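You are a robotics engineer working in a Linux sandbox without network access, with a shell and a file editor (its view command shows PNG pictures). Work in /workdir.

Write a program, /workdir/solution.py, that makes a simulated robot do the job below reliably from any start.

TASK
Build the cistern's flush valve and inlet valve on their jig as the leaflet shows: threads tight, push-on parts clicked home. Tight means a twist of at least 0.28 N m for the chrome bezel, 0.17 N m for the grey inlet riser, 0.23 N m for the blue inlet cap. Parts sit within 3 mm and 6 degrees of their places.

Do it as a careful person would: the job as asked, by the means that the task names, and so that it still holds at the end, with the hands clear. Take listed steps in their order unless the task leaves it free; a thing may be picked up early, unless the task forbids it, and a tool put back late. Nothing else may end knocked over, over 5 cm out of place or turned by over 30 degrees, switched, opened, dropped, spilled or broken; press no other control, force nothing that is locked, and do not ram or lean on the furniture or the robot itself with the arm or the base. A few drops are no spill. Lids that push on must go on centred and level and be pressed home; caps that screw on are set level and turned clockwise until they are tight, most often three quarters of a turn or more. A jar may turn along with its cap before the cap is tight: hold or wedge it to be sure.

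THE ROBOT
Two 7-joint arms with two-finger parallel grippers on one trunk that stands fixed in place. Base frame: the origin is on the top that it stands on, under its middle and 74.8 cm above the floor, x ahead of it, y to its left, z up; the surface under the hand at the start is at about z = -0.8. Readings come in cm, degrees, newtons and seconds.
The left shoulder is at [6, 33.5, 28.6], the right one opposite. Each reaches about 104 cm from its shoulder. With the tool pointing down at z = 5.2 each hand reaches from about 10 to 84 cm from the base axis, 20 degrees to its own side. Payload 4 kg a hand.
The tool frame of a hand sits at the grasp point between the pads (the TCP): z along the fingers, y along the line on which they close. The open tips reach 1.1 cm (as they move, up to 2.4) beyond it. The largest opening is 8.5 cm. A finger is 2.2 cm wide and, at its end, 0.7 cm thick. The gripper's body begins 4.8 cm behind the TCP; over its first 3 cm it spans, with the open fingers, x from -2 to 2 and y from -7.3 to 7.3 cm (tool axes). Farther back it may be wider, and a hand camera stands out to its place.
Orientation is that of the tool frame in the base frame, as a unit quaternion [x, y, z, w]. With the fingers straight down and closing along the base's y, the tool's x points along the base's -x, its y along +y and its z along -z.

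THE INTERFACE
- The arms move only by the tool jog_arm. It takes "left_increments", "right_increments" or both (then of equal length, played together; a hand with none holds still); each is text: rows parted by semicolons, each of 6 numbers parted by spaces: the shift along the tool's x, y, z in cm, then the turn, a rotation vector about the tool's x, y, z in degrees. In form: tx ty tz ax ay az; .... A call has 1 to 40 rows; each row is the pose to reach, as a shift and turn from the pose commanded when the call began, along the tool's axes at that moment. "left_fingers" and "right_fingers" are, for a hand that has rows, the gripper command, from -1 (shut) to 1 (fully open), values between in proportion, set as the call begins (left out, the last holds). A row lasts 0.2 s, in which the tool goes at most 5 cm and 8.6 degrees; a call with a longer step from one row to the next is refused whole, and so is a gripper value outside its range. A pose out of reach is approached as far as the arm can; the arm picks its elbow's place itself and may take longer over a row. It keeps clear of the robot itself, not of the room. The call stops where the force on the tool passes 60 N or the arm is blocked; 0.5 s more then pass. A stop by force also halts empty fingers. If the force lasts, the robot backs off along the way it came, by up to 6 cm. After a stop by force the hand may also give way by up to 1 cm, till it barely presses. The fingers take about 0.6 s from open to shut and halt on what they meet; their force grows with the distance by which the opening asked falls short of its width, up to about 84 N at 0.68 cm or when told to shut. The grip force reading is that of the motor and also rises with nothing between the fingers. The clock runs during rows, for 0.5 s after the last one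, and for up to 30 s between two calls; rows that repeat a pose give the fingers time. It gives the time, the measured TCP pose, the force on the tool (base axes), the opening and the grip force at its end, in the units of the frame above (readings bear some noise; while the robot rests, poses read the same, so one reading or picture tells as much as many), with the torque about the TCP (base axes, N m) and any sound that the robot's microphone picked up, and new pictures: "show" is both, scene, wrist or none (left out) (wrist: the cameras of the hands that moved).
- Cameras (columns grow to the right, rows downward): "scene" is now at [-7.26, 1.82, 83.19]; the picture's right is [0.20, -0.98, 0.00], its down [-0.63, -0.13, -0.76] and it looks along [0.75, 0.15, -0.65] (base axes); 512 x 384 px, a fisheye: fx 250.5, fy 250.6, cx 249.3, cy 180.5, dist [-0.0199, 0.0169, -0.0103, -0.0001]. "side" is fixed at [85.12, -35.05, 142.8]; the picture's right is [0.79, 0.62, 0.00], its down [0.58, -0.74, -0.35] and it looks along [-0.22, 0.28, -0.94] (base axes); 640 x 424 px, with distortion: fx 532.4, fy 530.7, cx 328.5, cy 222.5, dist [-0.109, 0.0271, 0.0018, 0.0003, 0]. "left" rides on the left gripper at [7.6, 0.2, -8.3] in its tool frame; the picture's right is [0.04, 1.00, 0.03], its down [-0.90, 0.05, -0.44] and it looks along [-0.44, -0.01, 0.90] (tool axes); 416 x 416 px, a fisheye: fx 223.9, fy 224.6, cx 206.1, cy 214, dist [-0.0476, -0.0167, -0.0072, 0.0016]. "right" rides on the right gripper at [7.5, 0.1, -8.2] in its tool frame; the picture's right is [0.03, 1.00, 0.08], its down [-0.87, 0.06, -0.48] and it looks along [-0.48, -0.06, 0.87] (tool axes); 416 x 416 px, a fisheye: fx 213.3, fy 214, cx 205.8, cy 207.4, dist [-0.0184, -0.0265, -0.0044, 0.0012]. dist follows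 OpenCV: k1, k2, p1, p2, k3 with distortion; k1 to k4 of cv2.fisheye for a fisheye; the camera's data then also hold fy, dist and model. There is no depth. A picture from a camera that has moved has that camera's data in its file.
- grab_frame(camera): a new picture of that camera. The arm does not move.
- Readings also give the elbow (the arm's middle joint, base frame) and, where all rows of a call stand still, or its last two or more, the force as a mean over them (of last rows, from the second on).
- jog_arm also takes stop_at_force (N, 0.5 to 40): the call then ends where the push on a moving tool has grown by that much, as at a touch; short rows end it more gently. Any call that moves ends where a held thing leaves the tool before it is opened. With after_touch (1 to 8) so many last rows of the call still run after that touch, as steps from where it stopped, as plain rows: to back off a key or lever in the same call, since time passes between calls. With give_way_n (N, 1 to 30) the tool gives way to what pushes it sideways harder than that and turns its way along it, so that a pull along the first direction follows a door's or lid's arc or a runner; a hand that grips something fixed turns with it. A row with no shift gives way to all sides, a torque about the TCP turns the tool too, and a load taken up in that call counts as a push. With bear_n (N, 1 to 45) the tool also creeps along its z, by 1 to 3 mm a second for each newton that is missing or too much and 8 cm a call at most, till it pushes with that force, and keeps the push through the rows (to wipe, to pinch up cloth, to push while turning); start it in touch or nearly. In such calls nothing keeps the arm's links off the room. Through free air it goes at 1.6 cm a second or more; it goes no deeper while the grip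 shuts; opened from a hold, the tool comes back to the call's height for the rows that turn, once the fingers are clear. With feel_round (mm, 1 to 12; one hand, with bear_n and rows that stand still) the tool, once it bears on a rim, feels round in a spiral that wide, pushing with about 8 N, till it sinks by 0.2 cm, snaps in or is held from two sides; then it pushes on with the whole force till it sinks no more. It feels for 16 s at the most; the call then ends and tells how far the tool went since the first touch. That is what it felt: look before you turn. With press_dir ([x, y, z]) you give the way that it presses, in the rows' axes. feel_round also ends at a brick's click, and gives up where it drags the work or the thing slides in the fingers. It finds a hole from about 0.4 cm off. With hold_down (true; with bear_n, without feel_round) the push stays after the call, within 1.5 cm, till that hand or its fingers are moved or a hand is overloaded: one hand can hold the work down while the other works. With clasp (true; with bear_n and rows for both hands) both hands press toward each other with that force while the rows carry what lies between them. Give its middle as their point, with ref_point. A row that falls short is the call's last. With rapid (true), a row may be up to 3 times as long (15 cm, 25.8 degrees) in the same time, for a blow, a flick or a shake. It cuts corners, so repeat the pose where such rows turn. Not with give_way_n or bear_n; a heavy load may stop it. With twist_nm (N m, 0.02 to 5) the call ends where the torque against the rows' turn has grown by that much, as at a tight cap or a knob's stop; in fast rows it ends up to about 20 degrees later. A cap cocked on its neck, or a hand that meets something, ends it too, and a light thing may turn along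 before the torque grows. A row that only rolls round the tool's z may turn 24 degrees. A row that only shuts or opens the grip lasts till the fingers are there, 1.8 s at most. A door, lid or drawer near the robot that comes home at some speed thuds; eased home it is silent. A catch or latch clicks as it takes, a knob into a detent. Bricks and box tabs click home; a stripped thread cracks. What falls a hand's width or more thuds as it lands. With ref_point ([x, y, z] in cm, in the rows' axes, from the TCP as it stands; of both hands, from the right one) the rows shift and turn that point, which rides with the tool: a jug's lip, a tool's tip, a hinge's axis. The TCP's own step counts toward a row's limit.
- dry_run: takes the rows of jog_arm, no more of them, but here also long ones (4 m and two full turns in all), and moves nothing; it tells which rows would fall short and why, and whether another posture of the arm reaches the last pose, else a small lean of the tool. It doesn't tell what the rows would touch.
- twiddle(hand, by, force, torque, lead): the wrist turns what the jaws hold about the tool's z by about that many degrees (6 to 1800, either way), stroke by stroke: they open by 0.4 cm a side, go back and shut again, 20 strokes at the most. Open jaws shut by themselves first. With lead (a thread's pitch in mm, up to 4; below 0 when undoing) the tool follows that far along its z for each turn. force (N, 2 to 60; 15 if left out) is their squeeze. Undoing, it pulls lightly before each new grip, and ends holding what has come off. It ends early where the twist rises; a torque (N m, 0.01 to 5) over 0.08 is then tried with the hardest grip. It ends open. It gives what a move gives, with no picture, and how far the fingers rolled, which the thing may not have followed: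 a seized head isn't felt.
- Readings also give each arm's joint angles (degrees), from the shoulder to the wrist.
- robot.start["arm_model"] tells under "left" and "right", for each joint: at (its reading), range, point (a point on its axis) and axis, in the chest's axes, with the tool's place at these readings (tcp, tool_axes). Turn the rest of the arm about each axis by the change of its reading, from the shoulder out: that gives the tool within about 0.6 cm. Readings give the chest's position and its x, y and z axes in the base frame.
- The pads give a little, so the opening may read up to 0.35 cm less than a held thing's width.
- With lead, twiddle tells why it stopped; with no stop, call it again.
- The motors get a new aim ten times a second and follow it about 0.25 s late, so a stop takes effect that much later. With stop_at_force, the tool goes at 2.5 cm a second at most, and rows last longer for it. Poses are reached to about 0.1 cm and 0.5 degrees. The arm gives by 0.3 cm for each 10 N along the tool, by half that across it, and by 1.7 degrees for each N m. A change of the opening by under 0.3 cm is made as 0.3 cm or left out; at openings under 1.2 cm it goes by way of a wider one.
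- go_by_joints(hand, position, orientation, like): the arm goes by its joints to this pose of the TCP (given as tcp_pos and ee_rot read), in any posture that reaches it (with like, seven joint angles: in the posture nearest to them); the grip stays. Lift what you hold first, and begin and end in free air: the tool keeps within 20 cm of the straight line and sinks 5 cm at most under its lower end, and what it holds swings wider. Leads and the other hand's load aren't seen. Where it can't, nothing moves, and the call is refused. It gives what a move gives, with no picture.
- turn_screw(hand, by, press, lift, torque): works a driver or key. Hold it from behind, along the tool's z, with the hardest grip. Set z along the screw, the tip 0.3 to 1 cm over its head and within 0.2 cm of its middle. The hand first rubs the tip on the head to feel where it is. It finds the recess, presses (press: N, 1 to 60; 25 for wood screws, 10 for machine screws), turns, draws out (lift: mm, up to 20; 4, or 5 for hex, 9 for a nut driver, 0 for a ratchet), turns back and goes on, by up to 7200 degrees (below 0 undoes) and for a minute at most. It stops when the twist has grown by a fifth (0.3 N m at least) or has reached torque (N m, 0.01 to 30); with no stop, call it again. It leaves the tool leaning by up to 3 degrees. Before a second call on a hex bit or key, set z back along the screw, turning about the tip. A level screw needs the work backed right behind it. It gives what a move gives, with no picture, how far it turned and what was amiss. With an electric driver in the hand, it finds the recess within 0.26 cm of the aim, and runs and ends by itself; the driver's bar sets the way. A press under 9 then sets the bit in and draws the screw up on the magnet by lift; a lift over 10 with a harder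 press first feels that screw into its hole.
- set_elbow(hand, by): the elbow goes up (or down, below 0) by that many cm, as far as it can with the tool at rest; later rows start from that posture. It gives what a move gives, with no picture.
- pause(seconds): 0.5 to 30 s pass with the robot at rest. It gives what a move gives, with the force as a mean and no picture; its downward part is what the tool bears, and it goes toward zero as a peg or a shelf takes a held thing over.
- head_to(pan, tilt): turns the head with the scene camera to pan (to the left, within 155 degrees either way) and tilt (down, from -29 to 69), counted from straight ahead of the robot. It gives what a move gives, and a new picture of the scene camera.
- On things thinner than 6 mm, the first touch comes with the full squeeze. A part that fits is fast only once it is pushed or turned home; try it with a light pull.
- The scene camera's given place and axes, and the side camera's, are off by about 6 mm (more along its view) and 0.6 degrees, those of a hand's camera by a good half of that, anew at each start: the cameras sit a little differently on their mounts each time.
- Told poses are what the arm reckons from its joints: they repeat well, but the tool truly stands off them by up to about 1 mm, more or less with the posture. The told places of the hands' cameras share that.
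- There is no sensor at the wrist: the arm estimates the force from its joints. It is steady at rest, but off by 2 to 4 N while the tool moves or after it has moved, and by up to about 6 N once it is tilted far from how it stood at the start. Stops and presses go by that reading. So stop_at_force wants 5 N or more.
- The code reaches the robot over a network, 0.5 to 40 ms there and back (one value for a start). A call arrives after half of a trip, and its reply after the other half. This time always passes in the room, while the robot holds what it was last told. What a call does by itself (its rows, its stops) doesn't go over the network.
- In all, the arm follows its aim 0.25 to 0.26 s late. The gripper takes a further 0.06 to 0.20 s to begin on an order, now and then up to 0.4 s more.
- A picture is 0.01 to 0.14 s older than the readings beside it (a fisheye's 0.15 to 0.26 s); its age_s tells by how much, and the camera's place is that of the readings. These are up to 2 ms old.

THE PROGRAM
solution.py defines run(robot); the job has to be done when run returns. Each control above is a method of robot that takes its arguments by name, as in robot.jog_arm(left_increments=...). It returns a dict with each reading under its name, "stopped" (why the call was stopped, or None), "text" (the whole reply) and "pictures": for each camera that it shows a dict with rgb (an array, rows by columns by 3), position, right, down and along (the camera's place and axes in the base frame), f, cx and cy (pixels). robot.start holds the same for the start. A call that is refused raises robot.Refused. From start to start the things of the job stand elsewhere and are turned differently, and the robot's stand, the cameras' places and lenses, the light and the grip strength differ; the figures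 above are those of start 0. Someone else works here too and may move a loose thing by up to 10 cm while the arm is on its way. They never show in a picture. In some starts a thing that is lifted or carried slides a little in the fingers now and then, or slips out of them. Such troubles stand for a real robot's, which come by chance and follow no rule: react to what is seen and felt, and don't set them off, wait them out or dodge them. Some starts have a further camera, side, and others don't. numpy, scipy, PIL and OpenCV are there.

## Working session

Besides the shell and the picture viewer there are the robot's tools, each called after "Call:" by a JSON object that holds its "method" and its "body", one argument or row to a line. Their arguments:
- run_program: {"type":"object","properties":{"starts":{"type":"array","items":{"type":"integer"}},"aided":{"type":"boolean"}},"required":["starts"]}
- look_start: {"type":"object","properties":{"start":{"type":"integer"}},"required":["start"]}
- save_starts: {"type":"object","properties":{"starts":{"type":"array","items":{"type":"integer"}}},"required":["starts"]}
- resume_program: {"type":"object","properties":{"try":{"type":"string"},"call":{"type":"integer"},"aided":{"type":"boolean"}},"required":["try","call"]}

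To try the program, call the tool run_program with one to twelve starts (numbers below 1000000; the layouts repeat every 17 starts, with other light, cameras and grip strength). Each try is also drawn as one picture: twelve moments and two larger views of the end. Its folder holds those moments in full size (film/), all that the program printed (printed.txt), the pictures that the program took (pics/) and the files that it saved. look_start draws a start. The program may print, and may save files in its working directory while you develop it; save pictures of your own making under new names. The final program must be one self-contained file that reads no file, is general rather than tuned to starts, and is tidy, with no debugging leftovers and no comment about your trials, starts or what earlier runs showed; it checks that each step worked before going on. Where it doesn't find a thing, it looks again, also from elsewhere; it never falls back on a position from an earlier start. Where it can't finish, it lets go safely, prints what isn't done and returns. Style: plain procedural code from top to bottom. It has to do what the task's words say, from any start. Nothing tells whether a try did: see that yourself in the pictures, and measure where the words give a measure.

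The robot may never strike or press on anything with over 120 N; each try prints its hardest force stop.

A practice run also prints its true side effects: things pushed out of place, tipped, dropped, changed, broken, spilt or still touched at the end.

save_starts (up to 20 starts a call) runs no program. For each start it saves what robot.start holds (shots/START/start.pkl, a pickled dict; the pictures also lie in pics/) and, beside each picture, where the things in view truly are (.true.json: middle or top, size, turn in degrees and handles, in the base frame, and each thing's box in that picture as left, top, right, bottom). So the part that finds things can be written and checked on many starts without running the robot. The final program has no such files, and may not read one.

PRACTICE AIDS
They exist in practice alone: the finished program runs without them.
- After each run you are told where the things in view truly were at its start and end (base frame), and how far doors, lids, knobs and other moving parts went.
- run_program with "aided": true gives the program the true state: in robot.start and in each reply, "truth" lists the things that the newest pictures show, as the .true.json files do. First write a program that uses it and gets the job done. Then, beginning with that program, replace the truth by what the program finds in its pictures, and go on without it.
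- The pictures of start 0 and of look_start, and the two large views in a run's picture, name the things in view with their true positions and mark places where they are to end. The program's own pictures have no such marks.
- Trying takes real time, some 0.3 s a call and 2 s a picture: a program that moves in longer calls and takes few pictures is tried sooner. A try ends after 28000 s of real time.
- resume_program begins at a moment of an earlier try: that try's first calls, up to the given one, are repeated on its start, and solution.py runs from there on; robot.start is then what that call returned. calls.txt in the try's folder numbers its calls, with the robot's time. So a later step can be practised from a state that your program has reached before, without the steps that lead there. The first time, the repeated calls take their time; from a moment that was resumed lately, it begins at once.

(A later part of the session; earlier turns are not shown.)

```bash
cd /workdir/dev && cat p6_plan.py
```

```text
# ---------------------------------------------------------------- planning grips

# The leaflet's steps in their order: each part's boss, and the height of its foot once it is home.
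HOMES = {
    "gasket": (FLUSH_X, 3.4), "seat": (FLUSH_X, 1.32), "seal": (FLUSH_X, 5.15), "tube": (FLUSH_X, 4.3),
    "float": (FLUSH_X, 6.2), "tower": (FLUSH_X, 5.15), "bezel": (FLUSH_X, 15.55), "ring": (FLUSH_X, 17.2),
    "button": (FLUSH_X, 14.65), "riser": (INLET_X, 2.05), "cup": (INLET_X, 8.42), "filter": (INLET_X, 13.45),
    "diaphragm": (INLET_X, 16.15), "cap": (INLET_X, 14.15),
}

# The radius at which a part is gripped, the height of the finger tips in a grip along its axis, the height of
# the pads' middle in any other grip, and by how much the opening asked falls short of its width.
# The limp gasket is not squeezed, but taken from within on the backs of the opening fingers.
GRIPS = {
    "gasket": (1.6, 0, 0.4, 0), "seat": (2.9, 3.05, 3.4, 1), "seal": (1.97, 0, 0.4, 0.3),
    "tube": (0.95, 6.0, 5.8, 1), "float": (2.1, 2.3, 2.0, 1), "tower": (2.9, 6.8, 6.8, 1),
    "bezel": (2.7, 0.6, 1.75, 1), "ring": (2.25, 0.7, 1.0, 1), "button": (1.0, 3.4, 3.75, 1),
    "riser": (1.0, 10.5, 9.0, 1), "cup": (2.6, 1.5, 2.2, 1), "filter": (1.0, 1.9, 2.25, 1),
    "diaphragm": (1.0, 0, 0.45, 0.3), "cap": (1.7, 1.0, 1.8, 1),
}

LIMP = ("gasket", "seal")
RUBBER = LIMP + ("diaphragm",)
FLAT = ("seal", "bezel", "ring", "diaphragm")

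# The least gap that the hand keeps from other things: as a rule, and where there is no other way.
ROOM, NO_ROOM = 0.15, -0.05


def home_of(name):
    boss, height = HOMES[name]
    return {"foot": from_body(world["jig"], [boss, 0, height]), "axis": UP}


def loose_parts():
    return [name for name in world["parts"] if name not in world["mounted"]]


def heights_of(name, part):
    """The heights of the part's lowest and highest points."""
    rings, axis = shape(name), part["axis"]
    centres, spread = part["foot"][2] + rings[:, :2] * axis[2], rings[:, 3:] * np.hypot(axis[0], axis[1])
    return (centres - spread).min(), (centres + spread).max()


def in_tool(part, position, axes):
    return {"foot": (part["foot"] - position) @ axes, "axis": part["axis"] @ axes}


def grip_positions(name, part, axes):
    """Where the TCP can grip the part with the tool in these axes, each with the part's width there.

    The pads' lowest corners stay just clear of the ground. A lying part may also be taken shallower or by its stem.
    """
    radius, tips, middle = np.array(GRIPS[name][:3]) * world["scale"]
    if part["axis"] @ axes[:, 2] < -0.999:
        return [(part["foot"] + (tips + tip_reach(2 * radius)) * part["axis"], 2 * radius)]
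    holds, found = [(radius, middle, 9.0)], []
    floor = heights_of(name, part)[0] + (0.0 if name in RUBBER else 0.17)
    if abs(part["axis"][2]) < 0.9:
        _, high, _, stem = shape(name)[0]
        holds += [(stem, 0.4 * high, 9.0)] * (name in ("button", "filter")) + [(radius, middle, 0.3)]
    for radius, along, deepest in holds:
        touch = part["foot"] + along * part["axis"]
        bite = min(deepest, touch[2] - floor - (radius + 1.15) * abs(axes[2, 1]))
        across = min(1.1, bite / ((1 if name == "seal" else 2) * abs(axes[2, 0]) + 1e-6))
        depth = min(1.3, (bite - across * abs(axes[2, 0])) / -axes[2, 2])
        if bite > 0.25:
            offset = [np.sign(axes[2, 0]) * (1.1 - across), 0, depth - tip_reach(2 * radius)]
            found.append((touch + axes @ offset, 2 * radius))
    return found


def stroke(hand, position, axes, rise, load, solids):
    """A straight way down to a pose, with the fingers as far off the load as there is room.

    Its score grows with the room, and falls with lean, awkward joints and likeness to postures that led to trouble.
    None if it cannot be gone.
    """
    low = inverse(hand, position, axes)
    high = None if low is None else inverse(hand, position + rise * UP, axes)
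    if high is None or np.abs(high - low).max() > 20 + 3 * rise:
        return None
    limbs = limb_balls(hand, [low, high])
    limb_gap = min(gaps(limbs, solids).min(), over_bench(limbs)) - 1.0
    if limb_gap < world["room"]:
        return None
    solids = [solid for solid in solids if np.linalg.norm(solid[0] - position) < 32 + np.linalg.norm(solid[2])]
    spots, best = position + np.outer(np.linspace(0, rise, int(rise) + 2), UP), None
    width = load["width"]
    for side in (-0.85,) if load["name"] == "gasket" else (0.9, 0.4):
        balls = placed(np.vstack([hand_balls(width), hand_balls(width + 2 * side)]), spots, axes)
        gap = min(gaps(balls, solids).min(), limb_gap, over_bench(balls[balls[:, 3] > 1]))
        score = min(gap, 0.4) + min(gap, 1.0) + 0.1 * min(gap, 4.0) + 0.6 * side - 3 * axes[2, 2] - (low[6] / 220) ** 4
        score -= 0.5 * np.exp(-(low[5] / 20) ** 2) + 0.5 * np.exp(-(high[3] / 35) ** 2)
        score -= 0.8 * sum(np.abs(high - posture).max() < 25 for posture in world["shunned"])
        if gap >= world["room"] and over_bench(balls) > -0.1 and (best is None or score > best["score"]):
            best = {"hand": hand, "position": position, "axes": axes, "rise": rise, "width": width + 2 * side,
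                    "joints": low, "score": score}
        if gap > 0.7:
            break
    return best


def ways_to_hold(load, tilt):
    """Tool axes all round the vertical that hold the load with its axis so far from upright."""
    now = tool_axes(0) @ load["axis"]
    wanted = level(bearing(now)) * np.sin(np.radians(tilt)) + UP * np.cos(np.radians(tilt))
    return about("z", np.arange(0, 360, 15)) @ swing(now, wanted) @ tool_axes(0)


def entry_height(name):
    """How far above its home the part's foot is level with the top of all that is built on its boss before it."""
    boss, home = HOMES[name]
    earlier = list(HOMES)[:list(HOMES).index(name)]
    tops = [HOMES[n][1] + RINGS[n][-1][1] for n in earlier if HOMES[n][0] == boss]
    return (max(tops + [ring[3] for ring in JIG["rings"] if ring[0] == boss]) - home) * world["scale"]


def plan_mounting(hand, load):
    """The best stroke that takes the load down to its home, or None."""
    name = load["name"]
    foot = home_of(name)["foot"]
    solids = [solid for solid in obstacles(hand, [name]) if np.linalg.norm((solid[0] - foot)[:2]) > 1]
    strokes = [stroke(hand, foot - axes @ load["foot"], axes, entry_height(name) + 2.0, load, solids)
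               for axes in ways_to_hold(load, 0)]
    return max(filter(None, strokes), key=score_of, default=None)


def free_spots(name):
    """The roomiest spots of the bench that both hands reach from above."""
    grid = plane_grid((35, 0), 30, 1.0, world["bench"] + 1.0)
    balls = np.c_[grid.reshape(-1, 3), np.zeros(grid.size // 3)]
    bosses = [from_body(world["jig"], [x, 0, 0]) for x in (FLUSH_X, INLET_X)]
    solids = obstacles("left", [name]) + [drum(boss, boss + UP, 7.0) for boss in bosses]
    room = np.min([gaps(balls + [0, 0, up, 0], solids) for up in (0, 2.5)], axis=(0, 1)).reshape(grid.shape[:2])
    room = np.minimum(room, (np.array([63, 40]) - np.abs((grid - world["jig"][0]) @ world["jig"][1])[..., :2]).min(axis=2) - 5)
    out = np.array([np.linalg.norm((grid - arm["shoulder"])[..., :2], axis=2) for arm in world["arms"].values()])
    score = (np.minimum(room, 9) + 0.1 * room - out.max(axis=0) / 30) * (out.min(axis=0) > 26) * (out.max(axis=0) < 66)
    return [grid[peak].astype(float) for peak in peaks(score * (room > 4), 3, 5)]


def plan_setting_down(hand, load, tilt, spots):
    """The best stroke that sets the load down at this tilt on the first spot that allows it, or None."""
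    name = load["name"]
    solids = obstacles(hand, [name])
    for spot in spots:
        strokes = [stroke(hand, resting(name, spot, axes @ load["axis"]) - axes @ load["foot"], axes, 7.0, load, solids)
                   for axes in ways_to_hold(load, tilt) if axes[2, 2] < -0.25]
        if any(strokes):
            return max(filter(None, strokes), key=score_of)
    return None


def grips(name, leans, rolls=(0,)):
    """The strokes with these leans that grip a loose part, the best first."""
    part, found = world["parts"][name], []
    standing = abs(part["axis"][2]) > 0.9
    headings = range(0, 360, 10) if standing else bearing(part["axis"]) + np.array([0, 180])
    low, high = heights_of(name, part)
    for hand in HANDS:
        solids = obstacles(hand, [name])
        for heading, lean, roll in itertools.product(headings, leans, [0] if standing else rolls):
            axes = turned(roll * part["axis"]) @ tool_axes(heading, lean)
            for rank, (position, width) in enumerate(grip_positions(name, part, axes)):
                load = dict(in_tool(part, position, axes), name=name, width=width)
                grip = stroke(hand, position, axes, 3.0 + min(high - low, 4.5), load, solids)
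                if grip:
                    found.append(dict(grip, load=load, score=grip["score"] - abs(roll) / 30 - 0.7 * rank))
                    break
    return sorted(found, key=score_of, reverse=True)


def plan_direct(name):
    """The best grip from straight above with which the part can go on to its home, or None."""
    if world["parts"][name]["axis"][2] < 0.9:
        return None
    found, plans = grips(name, [0]), []
    for hand in HANDS:
        grip = next((grip for grip in found if grip["hand"] == hand), None)
        mounting = grip and plan_mounting(hand, grip["load"])
        if mounting:
            plans.append(dict(grip, score=grip["score"] + mounting["score"]))
    return max(plans, key=score_of, default=None)


def plan_transfer(name):
    """A grip with which the part can be stood on a free spot, or failing that laid there. Or None."""
    spots = free_spots(name)
    found = name in LIMP and world["parts"][name]["axis"][2] > 0.9 and grips(name, (0, 5, -5))
    found = found or grips(name, (0, 15, 25, 35, 45, 55, 65, -15, -25, -35, -45), (0, -15, 15, -30, 30))
    # A flat part that is let go aslant tips onto its face.
    for tilt in [0] + [25] * (name in FLAT) + ([LYING[name]] if name in LYING else []):
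        plans, tried = [], set()
        for grip in found:
            kind = (grip["hand"],) + tuple(np.round(grip["load"]["axis"], 2))
            if kind not in tried and len(plans) < 4:
                tried.add(kind)
                down = plan_setting_down(grip["hand"], grip["load"], tilt, spots)
                if down:
                    plans.append(dict(grip, tilt=tilt, score=grip["score"] + down["score"]))
        if plans:
            return max(plans, key=score_of)
    return None


def parts_on(name):
    """The loose parts that stand on this one or hang over it."""
    solids = part_solids(name, world["parts"][name]["foot"], world["parts"][name]["axis"])
    drops = -np.outer(np.arange(0, 6, 0.3), UP)
    return [n for n in loose_parts() if n != name and gaps(placed(
        part_balls(n, world["parts"][n]["foot"], world["parts"][n]["axis"]), drops, np.eye(3)), solids).min() < -0.3]


def gets_hemmed_in(name):
    """Whether what is built before this part's turn will keep the hands from it."""
    present = world["parts"]
    earlier = list(HOMES)[:list(HOMES).index(name)]
    if not any(np.linalg.norm((present[name]["foot"] - home_of(n)["foot"])[:2]) < 14 for n in earlier):
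        return False
    world["parts"] = {**present, **{n: home_of(n) for n in earlier}}
    hemmed_in = not grips(name, [0])
    world["parts"] = present
    return hemmed_in
```

```bash
cd /workdir/dev && cat p7_handle.py p8_mount.py
```

```text
# ---------------------------------------------------------------- picking up and setting down

def held_part(hand):
    load, (position, axes) = world["held"][hand], pose_of(hand)
    return {"foot": position + axes @ load["foot"], "axis": axes @ load["axis"]}


def holding(load, part, axes):
    """The pose nearest to these axes in which the tool has the load at the part's place."""
    axes = swing(axes @ load["axis"], part["axis"]) @ axes
    return part["foot"] - axes @ load["foot"], axes


def creep(hand, height, step=0.15):
    """Goes down to this height in small steps. Returns False as soon as the tool is held up, which takes little force."""
    while aim_of(hand)[0][2] > height + 0.01:
        reply = shift(hand, -min(step, aim_of(hand)[0][2] - height) * UP)
        if reply["stopped"] or pose_of(hand)[0][2] > aim_of(hand)[0][2] + 0.13:
            return False
    return True


def back_off(hand, height):
    """Goes straight up to this height. A touch shifts the arm's aim, so it is taken afresh from the readings."""
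    shift(hand, (height - aim_of(hand)[0][2]) * UP, step=1.5)
    world["aims"][hand] = None


def draw_back():
    """Takes the hand straight up to where it came down from."""
    if world["retreat"]:
        hand, height = world["retreat"]
        back_off(hand, max(height, pose_of(hand)[0][2]))


def lower(hand, position, axes=None, force=7.0):
    """Goes down to a pose or until something is in the way. Returns by how much it fell short."""
    glide(hand, position, axes, step=1.0, stop_at_force=force)
    return pose_of(hand)[0][2] - position[2]


def sight(name, views):
    """The loose part's place as close views show it, starting from where it is thought to be."""
    images, screens = [likeness(view, name) for view in views], screens_for(name)
    return polish(name, rate(name, world["parts"][name], views, images, screens), views, images, screens)


def sight_load(hand, view, carried=True):
    """Measures in a picture how the load sits in the fingers. Once carried, it may have slid or turned in them.

    The gasket is pulled out of round and centres itself on the fingers.
    """
    load, (position, axes) = world["held"][hand], pose_of(hand)
    if load["name"] == "gasket":
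        load["foot"][:2] = 0.0
        return 1.0
    body, pose = body_of(load["name"]), pose_from(held_part(hand))
    pads = position + (tip_reach(load["width"]) - 0.6) * axes[:, 2]
    best = fit([view], body, pose, (0.1, 0.1, 0.02, 0.2, 0.3, 0.2, 0), frame=axes, pivot=pads)
    best_score = edge_score([view], body, best)
    slides = itertools.product((-0.5, 0, 0.5), (0, 0.5), (-7, 0, 7))
    for x, z, turn in slides if carried and load["name"] not in RUBBER else ():
        guess = (pads + axes @ [x, 0, z] + turned(turn * axes[:, 1]) @ (pose[0] - pads),
                 turned(turn * axes[:, 1]) @ pose[1], pose[2])
        guess = fit([view], body, guess, (0.3, 0.1, 0.3, 0.5, 3, 0.5, 0), frame=axes, pivot=pads, reaches=(6, 4, 3, 2, 1.5))
        score = 0.72 * edge_score([view], body, guess) - 0.002 * angle_between(guess[1][:, 2], pose[1][:, 2])
        if score > best_score:
            best, best_score = guess, score
    load.update(in_tool({"foot": best[0], "axis": best[1][:, 2]}, position, axes))
    load["lost"] = load["name"] in RUBBER and best_score < 0.22
    return best_score


def grips_load(hand):
    load = world["held"][hand]
    firm = load["name"] in RUBBER or grip_force(hand) > 5.0
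    return firm and abs(opening(hand) - load["width"] + 0.1) < 0.4 and not load.get("lost")


def check_grip(hand):
    if not grips_load(hand):
        raise Trouble("the fingers do not hold the %s" % world["held"][hand]["name"])


def pick(grip):
    """Takes a part up, after a look at it from just above."""
    hand, load = grip["hand"], dict(grip["load"])
    name = world["handled"] = load["name"]
    set_fingers(hand, max(grip["width"], 3.5))
    travel(hand, grip["position"] + grip["rise"] * UP, grip["axes"])
    expected, part = world["parts"][name], sight(name, [look(hand)])
    if part["score"] < 0.25:
        raise Trouble("the %s is not where it was" % name)
    world["parts"][name] = part
    if np.linalg.norm(part["foot"] - expected["foot"]) > 1.0 or angle_between(part["axis"], expected["axis"]) > 12:
        raise Trouble("the %s lies otherwise than it seemed" % name)
    position, axes = holding(load, part, grip["axes"])
    glide(hand, position + (grip["rise"] - 2.0) * UP, axes, width=grip["width"], hold=1)
    if lower(hand, position, axes) > 0.2:
        raise Trouble("something is in the fingers' way at the %s" % name)
    if name in RUBBER and part["axis"] @ axes[:, 2] < -0.999:
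        creep(hand, position[2] - 0.9)
        part["foot"][2] = pose_of(hand)[0][2] - tip_reach(opening(hand))
        position[2] = part["foot"][2] + tip_reach(load["width"] - GRIPS[name][3]) - 0.06 * (name == "gasket")
        glide(hand, position, axes)
    set_fingers(hand, load["width"] - GRIPS[name][3])
    world["held"][hand] = dict(load, **in_tool(part, *pose_of(hand)))
    world["held"][hand]["foot"][1] = 0.0
    sight_load(hand, look(hand), carried=False)
    check_grip(hand)
    del world["parts"][name]
    shift(hand, grip["rise"] * UP, step=1.5)
    check_grip(hand)


def release(hand, width, rise):
    """Opens the fingers and goes up. The part is noted where it was let go."""
    name, part = world["held"][hand]["name"], held_part(hand)
    del world["held"][hand]
    world["parts"][name] = part
    set_fingers(hand, width)
    shift(hand, rise * UP, step=1.5)


def set_down(hand, tilt):
    """Puts the load on a free spot of the bench, its axis so far from upright."""
    load = world["held"][hand]
    name = load["name"]
    down = plan_setting_down(hand, load, tilt, free_spots(name))
    if down is None:
        raise Trouble("there is no place for the %s" % name)
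    place = {"foot": down["position"] + down["axes"] @ load["foot"], "axis": down["axes"] @ load["axis"]}
    travel(hand, down["position"] + down["rise"] * UP, down["axes"])
    glide(hand, down["position"] + 2.0 * UP, down["axes"], step=1.5)
    sight_load(hand, look(hand))
    check_grip(hand)
    if name in LIMP:
        # A limp ring clings to a pad's edge, unless the upright fingers' tips go down past it to the bench.
        load.update(axis=-UP, foot=np.r_[load["foot"][:2], tip_reach(opening(hand)) - 0.1])
    position, axes = holding(load, place, down["axes"])
    glide(hand, position + 0.9 * UP, axes)
    lower(hand, position - 0.1 * UP, axes, 5.0)
    release(hand, down["width"], down["rise"])
    world["parts"][name] = {"foot": resting(name, place["foot"], UP), "axis": UP} if tilt < 45 else place


def hindrances(name):
    """The loose neighbours without which a hand would get at the part."""
    present, here = world["parts"], middle_of(name, world["parts"][name])
    neighbours = sorted(set(loose_parts()) - {name}, key=lambda n: np.linalg.norm(middle_of(n, present[n]) - here))[:4]
    for count in range(1, len(neighbours) + 1):
        world["parts"] = {n: part for n, part in present.items() if n not in neighbours[:count]}
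        free = plan_direct(name) or plan_transfer(name)
        world["parts"] = present
        if free:
            return neighbours[:count][::-1]
    return []


def first_transfer(names):
    return next(filter(None, (plan_transfer(name) for name in names if not parts_on(name))), None)


def put_aside(name):
    """One step toward having the part stand free: moves it to a free spot, or else what is in the way."""
    grip = None
    for room in (ROOM, NO_ROOM):
        world["room"] = room
        grip = grip or first_transfer([name] + parts_on(name)) or first_transfer(hindrances(name))
    world["room"] = ROOM
    if grip is None:
        world["handled"] = (parts_on(name) + [name])[0]
        raise Trouble("no hand can get at the %s" % world["handled"])
    pick(grip)
    set_down(grip["hand"], grip["tilt"])


# ---------------------------------------------------------------- mounting

# The parts that click home, with the openings at which the finger tips can press on their top rims.
CLICKING = {"seat": 3.8, "tower": 2.1, "ring": 2.8}

# The parts that screw on: how far over its home each one's thread takes, the twist (N m) that it needs,
# and the grip force with which it is turned.
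THREADS = {"bezel": (0.55, 0.28, 24.0), "riser": (0.55, 0.17, 48.0), "cap": (0.5, 0.23, 50.0)}
SWEEP, TURN_STEP = 150, 25

# With these parts the finger tips land on a rim so far over the home, and the part drops the rest.
TIPS_LAND = {"gasket": 0.35, "seal": 0.6, "button": 0.65}


def proud(name):
    """How far over its home the part comes to rest before it is fastened."""
    return THREADS[name][0] if name in THREADS else 0.1 * (name in CLICKING)


def open_catches():
    """How many catches of the mounted parts have not been heard to click, or have sprung again."""
    return max(0, sum(name in CLICKING for name in world["mounted"]) - world["clicks"])


def stack_on(boss):
    """The boss with all that is built on it, as a body whose origin is under the boss."""
    rings = [(0,) + ring[1:] for ring in JIG["rings"] if ring[0] == boss]
    rings += [(0, 0, low + HOMES[name][1], high + HOMES[name][1], inner, outer)
              for name in world["mounted"] if HOMES[name][0] == boss for low, high, inner, outer in RINGS[name]]
    return {"rings": rings, "boxes": []}


def sight_home(name, view, screens):
    """Where the part's home is in this view, going by the top of the stack that it goes on."""
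    boss, height = HOMES[name]
    stack = stack_on(boss)
    top = max(ring[3] for ring in stack["rings"])
    stack["rings"] = [ring for ring in stack["rings"] if ring[3] > top - 4.0]
    pose = (from_body(world["jig"], [boss, 0, 0]), np.eye(3), world["scale"])
    pose = fit([view], stack, pose, (0.15, 0.15, 0.01, 0, 0, 0, 0), screens, reaches=(5, 4, 3, 2, 1.5))
    return {"foot": from_body(pose, [0, 0, height]), "axis": UP, "score": edge_score([view], stack, pose, screens)}


def insert(hand, position, axes, entry):
    """Lowers the load into its home. Where it lands on a rim instead, it is lifted and tried a little aside.

    The tries spread farther along the tool's x, where the camera is less sure.
    """
    offsets = [0.125 * ((a - 0.4) * level(0) + b * level(60)) for a in range(-5, 6) for b in range(-5, 6)]
    glide(hand, position + (entry + 0.4) * UP, axes, step=1.5)
    for offset in sorted(offsets, key=lambda v: np.hypot(v[0] + 0.07, 1.4 * v[1]))[:32]:
        glide(hand, np.r_[(position + axes @ offset)[:2], aim_of(hand)[0][2]])
        if all(creep(hand, position[2] + height, step) for height, step in ((entry - 0.5, 0.15), (1.0, 0.3), (-0.6, 0.15))):
            raise Trouble("it finds no seat")
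        if pose_of(hand)[0][2] < position[2] + (0.22 if world["held"][hand]["name"] == "diaphragm" else 0.38):
            return
        back_off(hand, pose_of(hand)[0][2] + 0.25)
    raise Trouble("it does not go in")


def at_home(name, views, above):
    """The part's place if the views show it so far above its home, by outline and colour. Or None."""
    screens, body, home = screens_for(name), body_of(name), home_of(name)
    home["foot"] += above * UP
    pose = fit(views, body, pose_from(home), (0.15, 0.15, 0.1, 1.5, 1.5, 0, 0), screens)
    part = {"foot": pose[0], "axis": pose[1][:, 2]}
    share = colour_share(name, part, views, [likeness(view, name) for view in views])
    part["score"] = edge_score(views, body, pose, screens) * min(1.0, 2.5 * share)
    centred = np.linalg.norm(pose[0] - home["foot"]) < 0.45 and angle_between(part["axis"], UP) < 6
    return part if centred and part["score"] > 0.27 else None


def put_in(hand):
    """Takes the load to its home and lets it go there."""
    load = world["held"][hand]
    name, down = load["name"], plan_mounting(hand, load)
    if down is None:
        raise Trouble("the hand cannot take it to the jig as it holds it")
    travel(hand, down["position"] + down["rise"] * UP, down["axes"])
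    view = look(hand)
    sight_load(hand, view)
    check_grip(hand)
    home = sight_home(name, view, [(body_of(name), pose_from(held_part(hand)))])
    position, axes = holding(load, home, down["axes"])
    above = proud(name) + TIPS_LAND.get(name, 0.0)
    position += above * UP
    if name == "bezel":
        # Held firmly as its thread takes, the bezel would lever the tower off its catch.
        glide(hand, position + 1.1 * UP, axes, step=1.5)
        creep(hand, position[2] + 0.3)
    else:
        insert(hand, position, axes, entry_height(name) - above)
        back_off(hand, pose_of(hand)[0][2] + 0.15 * (name == "gasket"))
    release(hand, down["width"], 4.5)
    set_fingers(hand, 8.5)
    if not at_home(name, [look(hand)], proud(name)):
        raise Trouble("it does not sit as it should")
    world["parts"][name] = home_of(name)
    world["mounted"].append(name)
    draw_back()


def go_over(name, width, tips, sweep=0):
    """Takes a hand over a mounted part. Returns it and its pose with the finger tips so far over the part's foot.

    From there the wrist has room to turn clockwise by the sweep.
    """
    foot, rise = home_of(name)["foot"], length(name) - tips + 3.5
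    load, plans = {"name": name, "width": width}, []
    for hand in HANDS:
        solids = [solid for solid in obstacles(hand) if np.linalg.norm((solid[0] - foot)[:2]) > 1]
        strokes = [stroke(hand, foot + (tips + tip_reach(width)) * UP, tool_axes(heading), rise, load, solids)
                   for heading in range(0, 360, 15)]
        for i in range(24):
            passed = [strokes[i - k] for k in range(sweep // 15 + 1)]
            if all(passed) and passed[0]["joints"][6] * world["arms"][hand]["sense"][6] < 160 - sweep:
                effort = np.abs(passed[0]["joints"] - joints_of(hand))
                plans.append(dict(passed[0], score=min(map(score_of, passed)) - effort[:6].max() / 100 - effort[6] / 900))
    if not plans:
        raise Trouble("no hand gets over it")
    hand, position, axes = (max(plans, key=score_of)[key] for key in ("hand", "position", "axes"))
    set_fingers(hand, 8.5)
    travel(hand, position + rise * UP, axes)
    return hand, position + sight_home(name, look(hand), ())["foot"] - foot, axes


def bear_down(hand, position, axes, free, depth):
    """Aims deeper against what the tool rests on. The arm gives sideways, too; this keeps the push straight."""
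    here, facing = pose_of(hand)
    aside = (0.7 * (position - here) + 0.025 * (force_on(hand) - free)) * [1, 1, 0]
    return shift(hand, aside - depth * UP, 0.7 * turn_of(axes @ facing.T))


def push_until_click(hand, position, axes, free):
    for _ in range(26):
        if not open_catches() or (force_on(hand) - free)[2] > 50 or bear_down(hand, position, axes, free, 0.2)["stopped"]:
            break


def press(name):
    """Presses on the part's rim with the finger tips, harder and harder, until all catches have clicked."""
    width = CLICKING[name] * world["scale"]
    hand, position, axes = go_over(name, width, length(name))
    glide(hand, position + 2.0 * UP, axes, width=width, hold=2)
    glide(hand, position + 0.6 * UP, axes)
    free = force_on(hand)
    if creep(hand, position[2] - 0.8):
        raise Trouble("the fingers do not meet it")
    push_until_click(hand, position, axes, free)
    glide(hand, position + 0.8 * UP, axes, step=0.5)
    draw_back()


def push_tower():
    """Pushes the tower home by its wall, for a push on the parts on top of it does not close its catch."""
    width = 2 * shape("tower")[0, 3]
    hand, position, axes = go_over("tower", width, 8.0 * world["scale"])
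    glide(hand, position, axes, width=width + 1.0, step=1.5)
    free = force_on(hand)
    set_fingers(hand, width - 1.0)
    push_until_click(hand, *pose_of(hand), free)
    shift(hand, 0.9 * (pose_of(hand)[0] - aim_of(hand)[0]))
    set_fingers(hand, width + 1.0)
    draw_back()


def turn_once(hand, free, width):
    """Turns what the fingers grip by one sweep, or until it resists, and opens them. Returns the twist at the end.

    A push is kept up until the fingers open, for a pull would draw the tower off its catch.
    """
    gripped, clockwise = pose_of(hand), world["arms"][hand]["sense"] * np.eye(7)[6]
    for depth in (0.3, 0.25):
        bear_down(hand, *gripped, free, depth)
    joints = posture_for(hand, *aim_of(hand))
    for angle in range(TURN_STEP, SWEEP + 1, TURN_STEP):
        go_joints(hand, joints + angle * clockwise)
        if turn_of(pose_of(hand)[1] @ aim_of(hand)[1].T)[2] > 1.1 or open_catches():
            break
    shift(hand, 0.4 * (pose_of(hand)[0] - aim_of(hand)[0]))
    twist = twist_on(hand)
    set_fingers(hand, width)
    return twist - twist_on(hand)


def screw(name):
    """Turns the part clockwise, stroke by stroke. Returns whether it has borne well over the twist that it needs.

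    The grip is so light that the pads slip before the thread can suffer. It grows while they slip too early.
    """
    (radius, tips), (_, needed, grip) = np.array(GRIPS[name][:2]) * world["scale"], THREADS[name]
    hand, position, axes = go_over(name, 2 * radius, tips + proud(name) / 2, SWEEP)
    glide(hand, position, axes, width=2 * radius + 1.0, step=1.5)
    squeeze, twists, tight = 0.55, [0.0] * 4, False
    while len(twists) < 20 and not tight and not open_catches():
        go_joints(hand, posture_for(hand, position, axes))
        free = force_on(hand)
        set_fingers(hand, 2 * radius - squeeze)
        if abs(opening(hand) - 2 * radius) > 0.45 or grip_force(hand) < 5.0:
            set_fingers(hand, 2 * radius + 1.0)
            raise Trouble("the fingers do not hold it")
        position += 0.02 * (force_on(hand) - free) * [1, 1, 0]
        gripped_with = grip_force(hand)
        twists.append(turn_once(hand, free, 2 * radius + 1.0))
        tight = twists[-1] > 2 * needed + 0.05 or sorted(twists)[-4] > 1.15 * needed + 0.02
        if min(twists[-2:]) > 0.12 or len(twists) > 14:
            grip *= 1.35
        squeeze = min(1.3, squeeze + (grip - gripped_with) / 130)
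    draw_back()
    return tight


def fasten(name):
    """Clicks a mounted part home or screws it tight, as it needs. A catch that has sprung is closed again."""
    if open_catches() and name in CLICKING:
        press(name)
    if open_catches() and "tower" in world["mounted"]:
        push_tower()
    if not open_catches() and name in THREADS and not screw(name):
        raise Trouble("it is not tight yet")
    if open_catches():
        raise Trouble("a catch has not clicked home yet")
    if name in THREADS and not at_home(name, [look(world["retreat"][0])], 0.0):
        world["mounted"].remove(name)
        raise Trouble("it does not sit as it should after the turning")
```

```bash
cd /workdir/dev && cat p9_run.py p5_parts.py
```

```text
# ---------------------------------------------------------------- the job

def look_around(spot=None):
    """Pictures of a spot from three sides, or of the whole bench, taken well above anything that may stand there.

    With each trouble they are taken from other sides.
    """
    fixtures, turn = world["fixtures"], 27 * len(world["shunned"]) % 70 - 27
    world["fixtures"] = fixtures + [block([45, 0, world["bench"]], np.eye(3), [60, 70, 12.5])]
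    world["fixtures"] += [drum(foot, foot + 12 * UP, 6.0) for foot in (home_of(n)["foot"] for n in world["mounted"])]
    try:
        for hand in HANDS:
            high = raised(hand, joints_of(hand), world["bench"] + 18.0)
            if high is not None and pose_of(hand)[0][2] < world["bench"] + 18.0:
                glide(hand, forward(hand, high)[2][0])
            set_fingers(hand, 8.5)
        if spot is None:
            return overview("left", turn) + overview("right", turn)
        hand = min(HANDS, key=lambda h: abs(np.linalg.norm((spot - world["arms"][h]["shoulder"])[:2]) - 48))
        return close_ups(hand, spot, [(turn + side, 20) for side in (-110, 0, 110)], 16)
    finally:
        world["fixtures"] = fixtures


def find_again(name):
    """Seeks a part round the place where it was last, and then all over the bench."""
    last = world["parts"].get(name)
    spot = None if last is None else np.r_[middle_of(name, last)[:2], world["bench"]]
    best = {"score": 0.0}
    for half in (14, 4):
        if spot is not None:
            views = look_around(spot)
            seated = name == world["next"] and at_home(name, views, proud(name) / 2)
            best = max(best, search(name, views, spot, half) or best, seated or best, key=score_of)
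            if best is seated:
                world["parts"][name] = home_of(name)
                return world["mounted"].append(name)
        if best["score"] > 0.5 or half == 4:
            break
        far = search(name, look_around(), world["jig"][0], 55)
        spot = far and middle_of(name, far)
    if best["score"] < 0.3:
        raise Trouble("the %s is not to be seen" % name)
    world["parts"][name] = best


def let_go(hand):
    load = world["held"][hand]
    release(hand, load["width"] + (-1.7 if load["name"] == "gasket" else 0.8), 0.5)


def free_hand(hand):
    """Gets rid of the load: sets it down if it is still held, or notes that it is lost."""
    load = world["held"][hand]
    if grips_load(hand):
        world["parts"].pop(load["name"], None)
        draw_back()
        set_down(hand, 0 if abs(load["axis"][2]) > 0.25 else LYING[load["name"]])
    else:
        let_go(hand)


def recover():
    """After trouble: empties the hands, draws them back and looks for the part that was being handled."""
    for hand in list(world["held"]):
        free_hand(hand)
    draw_back()
    if world["handled"] not in world["mounted"]:
        find_again(world["handled"])


def persist(step, name):
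    """Repeats a step until it reports that it is done, and recovers from what goes wrong in it."""
    world.update(handled=name, shunned=[])
    troubles, sound = 0, name in world["parts"]
    for _ in range(20):
        try:
            if not sound:
                recover()
            sound = True
            if step(name):
                return
        except Trouble as trouble:
            print("At the %s: %s." % (name, trouble))
            world["shunned"].append(world["posture"])
            troubles, sound = troubles + 1, False
            if troubles > 7:
                break
    raise Trouble("no way was found to deal with the %s" % name)


def confirm(name):
    """Takes a closer look at a part that the survey has not shown clearly."""
    if world["parts"][name]["score"] < 0.4:
        find_again(name)
    return True


def clear_jig_of(name):
    """Moves a part away that lies so near the jig that the valves would later hem it in."""
    hemmed_in = gets_hemmed_in(name)
    if hemmed_in:
        put_aside(name)
    return not hemmed_in


def build_in(name):
    """Mounts and fastens a part, or first stands it where it can be taken from above."""
    if name not in world["mounted"]:
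        grip = None if parts_on(name) else plan_direct(name)
        if grip is None:
            put_aside(name)
            return False
        pick(grip)
        put_in(grip["hand"])
    fasten(name)
    return True


def stand_clear():
    """Lets go of what is still held, on a free spot or else on what is under it, and takes both arms away."""
    for hand in list(world["held"]):
        try:
            free_hand(hand)
        except Trouble:
            if grips_load(hand):
                lower(hand, np.r_[pose_of(hand)[0][:2], world["bench"]])
            let_go(hand)
    draw_back()
    for hand in HANDS:
        park(hand)


def run(robot):
    world.clear()
    world.update({"robot": robot, "now": robot.start, "aims": {}, "held": {}, "parts": {}, "mounted": [],
                  "clicks": 0, "retreat": None, "posture": np.zeros(7), "shunned": [], "next": None,
                  "room": ROOM, "bench": -0.4, "scale": 0.97, "mounts": {hand: np.zeros(6) for hand in HANDS}})
    world["arms"] = {hand: measure_arm(hand) for hand in HANDS}
    to_do = list(HOMES)
    try:
        views = survey()
        for name in SEARCH_ORDER:
            part = search(name, views, world["jig"][0], 55)
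            if part:
                world["parts"][name] = part
        for step, name in itertools.product((confirm, clear_jig_of), HOMES):
            persist(step, name)
        while to_do:
            world["next"] = to_do[0]
            persist(build_in, to_do[0])
            print("The %s is in place." % to_do.pop(0))
    except Trouble as trouble:
        print("Stopped: %s. Not done: %s." % (trouble, ", ".join(to_do)))
    try:
        stand_clear()
    except Trouble as trouble:
        print("The arms are not parked: %s." % trouble)
# ---------------------------------------------------------------- finding the parts

# Ranges of log brightness, red over green and green over blue, in light that shows the bench as WOOD.
WOOD = np.array([5.07, 0.16, 0.35])
TINTS = {
    "gasket": [(0, 4.1), (-0.05, 0.3), (-0.05, 0.7)],
    "seat": [(4.4, 5.1), (-0.05, 0.1), (-0.05, 0.12)],
    "seal": [(4.1, 4.9), (0.7, 2), (-0.2, 0.8)],
    "tube": [(4.8, 6), (0, 0.13), (0, 0.26)],
    "float": [(3.6, 5), (-1, -0.2), (-1, -0.2)],
    "tower": [(4.8, 6), (0, 0.13), (0, 0.26)],
    "bezel": [(4.4, 6), (-0.05, 0.13), (-0.05, 0.26)],
    "ring": [(4.1, 5.4), (-2, -0.25), (-0.1, 0.3)],
    "button": [(4, 5.3), (-1, -0.2), (0.3, 2)],
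    "riser": [(4.3, 5), (0, 0.12), (0, 0.18)],
    "cup": [(0, 4.3), (-0.05, 0.2), (-0.05, 0.35)],
    "filter": [(4.4, 5.3), (0.03, 0.25), (0.6, 3)],
    "diaphragm": [(4, 5), (0.42, 0.85), (0.35, 3)],
    "cap": [(3.8, 5), (-1, -0.2), (-1, -0.25)],
}

# How far the axis is from upright when a part lies on its side; the limp gasket never does.
LYING = {"seat": 69, "seal": 90, "tube": 95, "float": 90, "tower": 90, "bezel": 80, "ring": 90, "button": 90,
         "riser": 92, "cup": 90, "filter": 78, "diaphragm": 90, "cap": 90}
STEMMED = ("tube", "button", "riser", "filter")

# From close by, a cap on its head shows all the edges of an upright one; the bezel's reflections fake edges.
UPSIDE_DOWN_ODDS = {"cap": 1.05, "bezel": 0.75}

# The most distinct parts are sought first, so that later ones are not mistaken for them.
SEARCH_ORDER = ("seal", "ring", "float", "cap", "button", "cup", "seat", "tube", "tower", "riser", "diaphragm",
                "filter", "gasket", "bezel")


def score_of(part):
    return part["score"]


def either_way_up(name):
    return len(RINGS[name]) == 1


def flesh(name):
    """Points spread through the part's thick sections, in its own frame and at its true size."""
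    rings, k = shape(name)[shape(name)[:, 3] > 0.8], np.arange(36)
    low, high, inner, outer = rings[k % len(rings)].T
    radius = 0.35 * inner + 0.65 * outer
    return np.c_[radius * np.cos(2.4 * k), radius * np.sin(2.4 * k), low + (high - low) * (0.1 + 0.8 * (k * 0.29 % 1))]


def waist(name):
    """The height of the middle of the part's bulk."""
    low, high, _, outer = shape(name).T
    return np.average((low + high) / 2, weights=(high - low) * outer ** 2)


def middle_of(name, part):
    return part["foot"] + waist(name) * part["axis"]


def likeness(view, name):
    """For each pixel, from 0 to 1, how much it has the part's colour rather than the bench's."""
    wood = tint(world["wood"][view["hand"]])
    colour = tint(blur(view["log"], 0.6))
    unlike_wood = 1 - np.exp(-(((colour - wood) / np.float32([0.7, 0.12, 0.15])) ** 2).sum(axis=2))
    # What tinges the bench may be the light, which tinges the part too, or the wood itself.
    casts = np.float32((wood - WOOD) * [[1, 0.5, 0.6], [1, 0.1, 0.1]])
    low, high = np.float32(TINTS[name]).T
    excess = (colour - np.clip(colour, low + casts.min(axis=0), high + casts.max(axis=0))) / np.float32([0.2, 0.08, 0.1])
    return unlike_wood * np.exp(-(excess ** 2).sum(axis=2))


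def stands_over(body, pose, spots):
    return np.all(np.abs(to_body(pose, spots))[..., :2] < body["boxes"][0][4:], axis=-1)


def resting(name, spots, axis):
    """The foot of a part that rests with its middle over these spots: on the bench, the jig's plate or a rack."""
    rings = shape(name)
    lowest = (rings[:, :2] * axis[2] - rings[:, 3:] * np.hypot(axis[0], axis[1])).min()
    on_rack = RACK["boxes"][0][3] * world["scale"]
    if axis[2] > 0.99 and name in STEMMED:
        on_rack -= rings[0, 1]
    ground = JIG["boxes"][0][3] * world["scale"] * stands_over(JIG, world["jig"], spots)
    ground = ground + on_rack * sum(stands_over(RACK, rack, spots) for rack in world["racks"])
    feet = spots - waist(name) * axis
    feet[..., 2] = world["bench"] + ground - lowest
    return feet


def on_open_bench(spots):
    """Which spots are on the bench and under neither the leaflet nor the robot."""
    jig, sheet = world["jig"], world["screens"][1][1]
    from_sheet = (spots - sheet[0]) @ about("z", bearing(sheet[1][:, 0])) / sheet[2]
    free = np.all(np.abs((spots - jig[0]) @ jig[1])[..., :2] < (63, 40), axis=-1)
    free &= (np.abs(from_sheet[..., 0]) > 21) | (from_sheet[..., 1] < 0)
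    for hand in HANDS:
        free &= np.abs(spots - world["arms"][hand]["shoulder"])[..., :2].max(axis=-1) > 6
    return free & (np.hypot(spots[..., 0], spots[..., 1]) > 6)


def screens_for(name):
    return world["screens"] + [(body_of(n), pose_from(part)) for n, part in world["parts"].items() if n != name]


def best_views(views, point, screens, count):
    clear = [view for view in views if in_sight(view, point[None], screens)[0]]
    return sorted(clear, key=lambda view: np.linalg.norm(view["eye"] - point))[:count]


def rim_map(views, grid, cell, radius):
    """For each point of a level grid, how clearly the views show a circle of this radius round it."""
    total, count = 0.0, 0.5
    for view in views:
        pixels = project(view, grid)
        flat = blur(sample(view["log"], pixels), 0.7)
        dx, dy = cv2.Sobel(flat, cv2.CV_32F, 1, 0) / 8, cv2.Sobel(flat, cv2.CV_32F, 0, 1) / 8
        xx, yy, xy = (np.einsum("ijk,ijk->ij", a, b) for a, b in ((dx, dx), (dy, dy), (dx, dy)))
        seen = sample(view["free"], pixels)
        total, count = total + seen / (xx + yy + 0.035 ** 2) * np.array([xx - yy, 2 * xy]), count + seen
    x, y, _ = np.moveaxis(plane_grid((0, 0), cell * (radius // cell + 3), cell, 0), 2, 0)
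    ring = np.exp(-((np.hypot(x, y) - radius) / cell) ** 2)
    ring /= ring.sum() * (x * x + y * y + 1e-6)
    return sum(cv2.filter2D(field / count, -1, ring * way) for field, way in zip(total, (x * x - y * y, 2 * x * y)))


def standing_places(name, views, images, middle, half, axis):
    """Places with the axis straight up or down at which the part's widest rim shows."""
    rings = shape(name)
    radius, along = max((r, z * axis[2]) for low, high, _, r in rings for z in (low, high))
    if name in ("tube", "riser") and axis[2] > 0:
        radius, along = rings[-1, 3], length(name)
    feet = resting(name, plane_grid(middle, half, 0.25, 0), axis).astype(np.float32)
    rims = feet + np.float32(along * UP)
    colour = blur(plane_map(views, images, rims[::2, ::2]), 1.4 * radius)
    score = rim_map(views, rims, 0.25, radius) * np.minimum(0.05 + cv2.resize(colour, rims.shape[1::-1]), 0.25)
    return [{"foot": feet[peak].astype(float), "axis": axis} for peak in peaks(score * on_open_bench(feet), 4, 12)]


def lying_places(name, views, images, middle, half, screens):
    """Places on its side, round the patches of its colour, at which the part's outline shows."""
    tilt, radius, found = np.radians(LYING[name]), shape(name)[:, 3].max(), []
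    axes = [level(yaw) * np.sin(tilt) + UP * np.cos(tilt) for yaw in range(0, 180 if either_way_up(name) else 360, 12)]
    grid = middle_of(name, {"foot": resting(name, plane_grid(middle, half, 0.5, 0), axes[0]), "axis": axes[0]})
    colour = plane_map(views, images, grid)
    patches = (blur(colour, 1.2 * radius) - 0.8 * blur(colour, 4 * radius)) * on_open_bench(grid)
    for peak in peaks(patches, 8, 8):
        near = best_views(views, grid[peak], screens, 3)
        if not near or patches[peak] < 0.3 * patches.max():
            continue
        spots = plane_grid(grid[peak], 0.6 + length(name) / 5, 0.25, 0).reshape(-1, 3)
        for axis in axes:
            feet = resting(name, spots, axis)
            central = {"foot": feet[len(feet) // 2], "axis": axis}
            matches = []
            for view in near:
                points, _, normals = seen_edges(view, body_of(name), pose_from(central), screens, 5.0)
                matches.append(edge_match(view, project(view, points + (feet - central["foot"])[:, None]), normals))
            scores = np.hstack(matches).sum(axis=1) / (np.hstack(matches).shape[1] + 5)
            best = np.argsort(-scores)[:30]
            scores = scores[best] * plane_map(views, images, feet[best, None] + flesh(name) @ swing(UP, axis).T).mean(axis=1)
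            found.append({"foot": feet[best[np.argmax(scores)]], "axis": axis, "score": scores.max()})
    return sorted(found, key=score_of)[-10:]


def settle(name, part, views, screens, spread=0.4):
    """The resting part's place moved onto the edges in the views, with a score from 0 to 1."""
    middle = middle_of(name, part)
    lying = abs(part["axis"][2]) < 0.9
    reach = np.clip(spread * views[0]["focal"][0] / np.linalg.norm(views[0]["eye"] - middle), 2.5, 8)
    pose = fit(views, body_of(name), pose_from(part), (spread, spread, 0.03, 0, 0, 10 * lying, 0), screens,
               pivot=middle, reaches=(reach, 0.8 * reach, 0.5 * reach + 1, 2, 1.5))
    return {"foot": pose[0], "axis": pose[1][:, 2], "score": edge_score(views, body_of(name), pose, screens)}


def colour_share(name, part, views, images):
    return plane_map(views, images, part["foot"] + flesh(name) @ swing(UP, part["axis"]).T).mean()


def overlap(name, part, screens):
    """The share of the part that would be inside something else."""
    points = part["foot"] + flesh(name) @ swing(UP, part["axis"]).T
    solids = [solid for body, pose in screens if body != RACK for solid in solids_of(body, pose)]
    return np.mean(gaps(np.c_[points, np.zeros(len(points))], solids).min(axis=0) < 0)


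def rate(name, place, views, images, screens):
    """A place settled on the views and scored by outline and colour."""
    near = best_views(views, middle_of(name, place), screens, 8 if name == "tower" else 4)
    if not near or overlap(name, place, screens) > 0.12:
        return dict(place, score=0.0)
    part = settle(name, place, near, screens)
    share = colour_share(name, part, views, images) + 0.15 * (name == "bezel")
    part["score"] *= min(0.15 + 3 * share, 0.7 + 0.4 * share) * max(0.0, 1 - 3 * overlap(name, part, screens))
    part["score"] *= bool(on_open_bench(middle_of(name, part)) and best_views(near, middle_of(name, part), screens, 1))
    return part


def variants(name, part, views):
    """Places nearby for which this one may have been mistaken."""
    foot, axis = part["foot"], part["axis"]
    if abs(axis[2]) > 0.9:
        places = [{"foot": foot + 0.5 * level(way), "axis": axis} for way in (0, 90, 180, 270)]
        return places + [{"foot": foot + 0.7 * UP, "axis": axis}] * (name in STEMMED and len(views) > 2)
    places = [{"foot": foot + by * axis * [1, 1, 0], "axis": axis} for by in (-1, -0.5, 0.5, 1)]
    return places + [{"foot": foot + (length(name) + by) * axis * [1, 1, 0], "axis": axis * [-1, -1, 1]}
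                     for by in (-1, 0, 1)]


def polish(name, part, views, images, screens):
    for _ in range(3):
        best = max((rate(name, place, views, images, screens) for place in variants(name, part, views)), key=score_of)
        if best["score"] < part["score"] + 0.01:
            break
        part = best
    return part


def right_way_round(tower, views):
    """The lying tower with its neck, which has few edges, at that end where the views show less of the bench."""
    shoulder, top, inner, _ = shape("tower")[-1]
    neck = np.array([inner * level(way) + (top - 0.3) * UP for way in range(0, 360, 30)])
    wood = [bare_wood(view) for view in views]
    reverse = dict(tower, foot=tower["foot"] + shoulder * tower["axis"], axis=-tower["axis"])
    return min(tower, reverse, key=lambda p: plane_map(views, wood, p["foot"] + neck @ swing(UP, p["axis"]).T).sum())


def search(name, views, middle, half):
    """The part's likeliest place within half of middle: standing, lying or upside down. Or None."""
    images, screens, best = [likeness(view, name) for view in views], screens_for(name), {"score": 0.22}
    ways = [(UP, 1.0)] + [(None, 0.95)] * (name in LYING)
    ways += [(-UP, UPSIDE_DOWN_ODDS.get(name, 0.9) - 0.12 * (half > 20))] * (not either_way_up(name))
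    for axis, odds in ways:
        if best["score"] > 0.55 and odds < 1:
            continue
        if axis is None:
            places = lying_places(name, views, images, middle, half, screens)
        else:
            places = standing_places(name, views, images, middle, half, axis)
        for part in sorted((rate(name, place, views, images, screens) for place in places), key=score_of)[:-3:-1]:
            if part["score"] > 0.5 * best["score"]:
                part = polish(name, part, views, images, screens)
                best = max(best, dict(part, score=odds * part["score"]), key=score_of)
    if "foot" not in best:
        return None
    return right_way_round(best, views) if name == "tower" and abs(best["axis"][2]) < 0.5 else best
```

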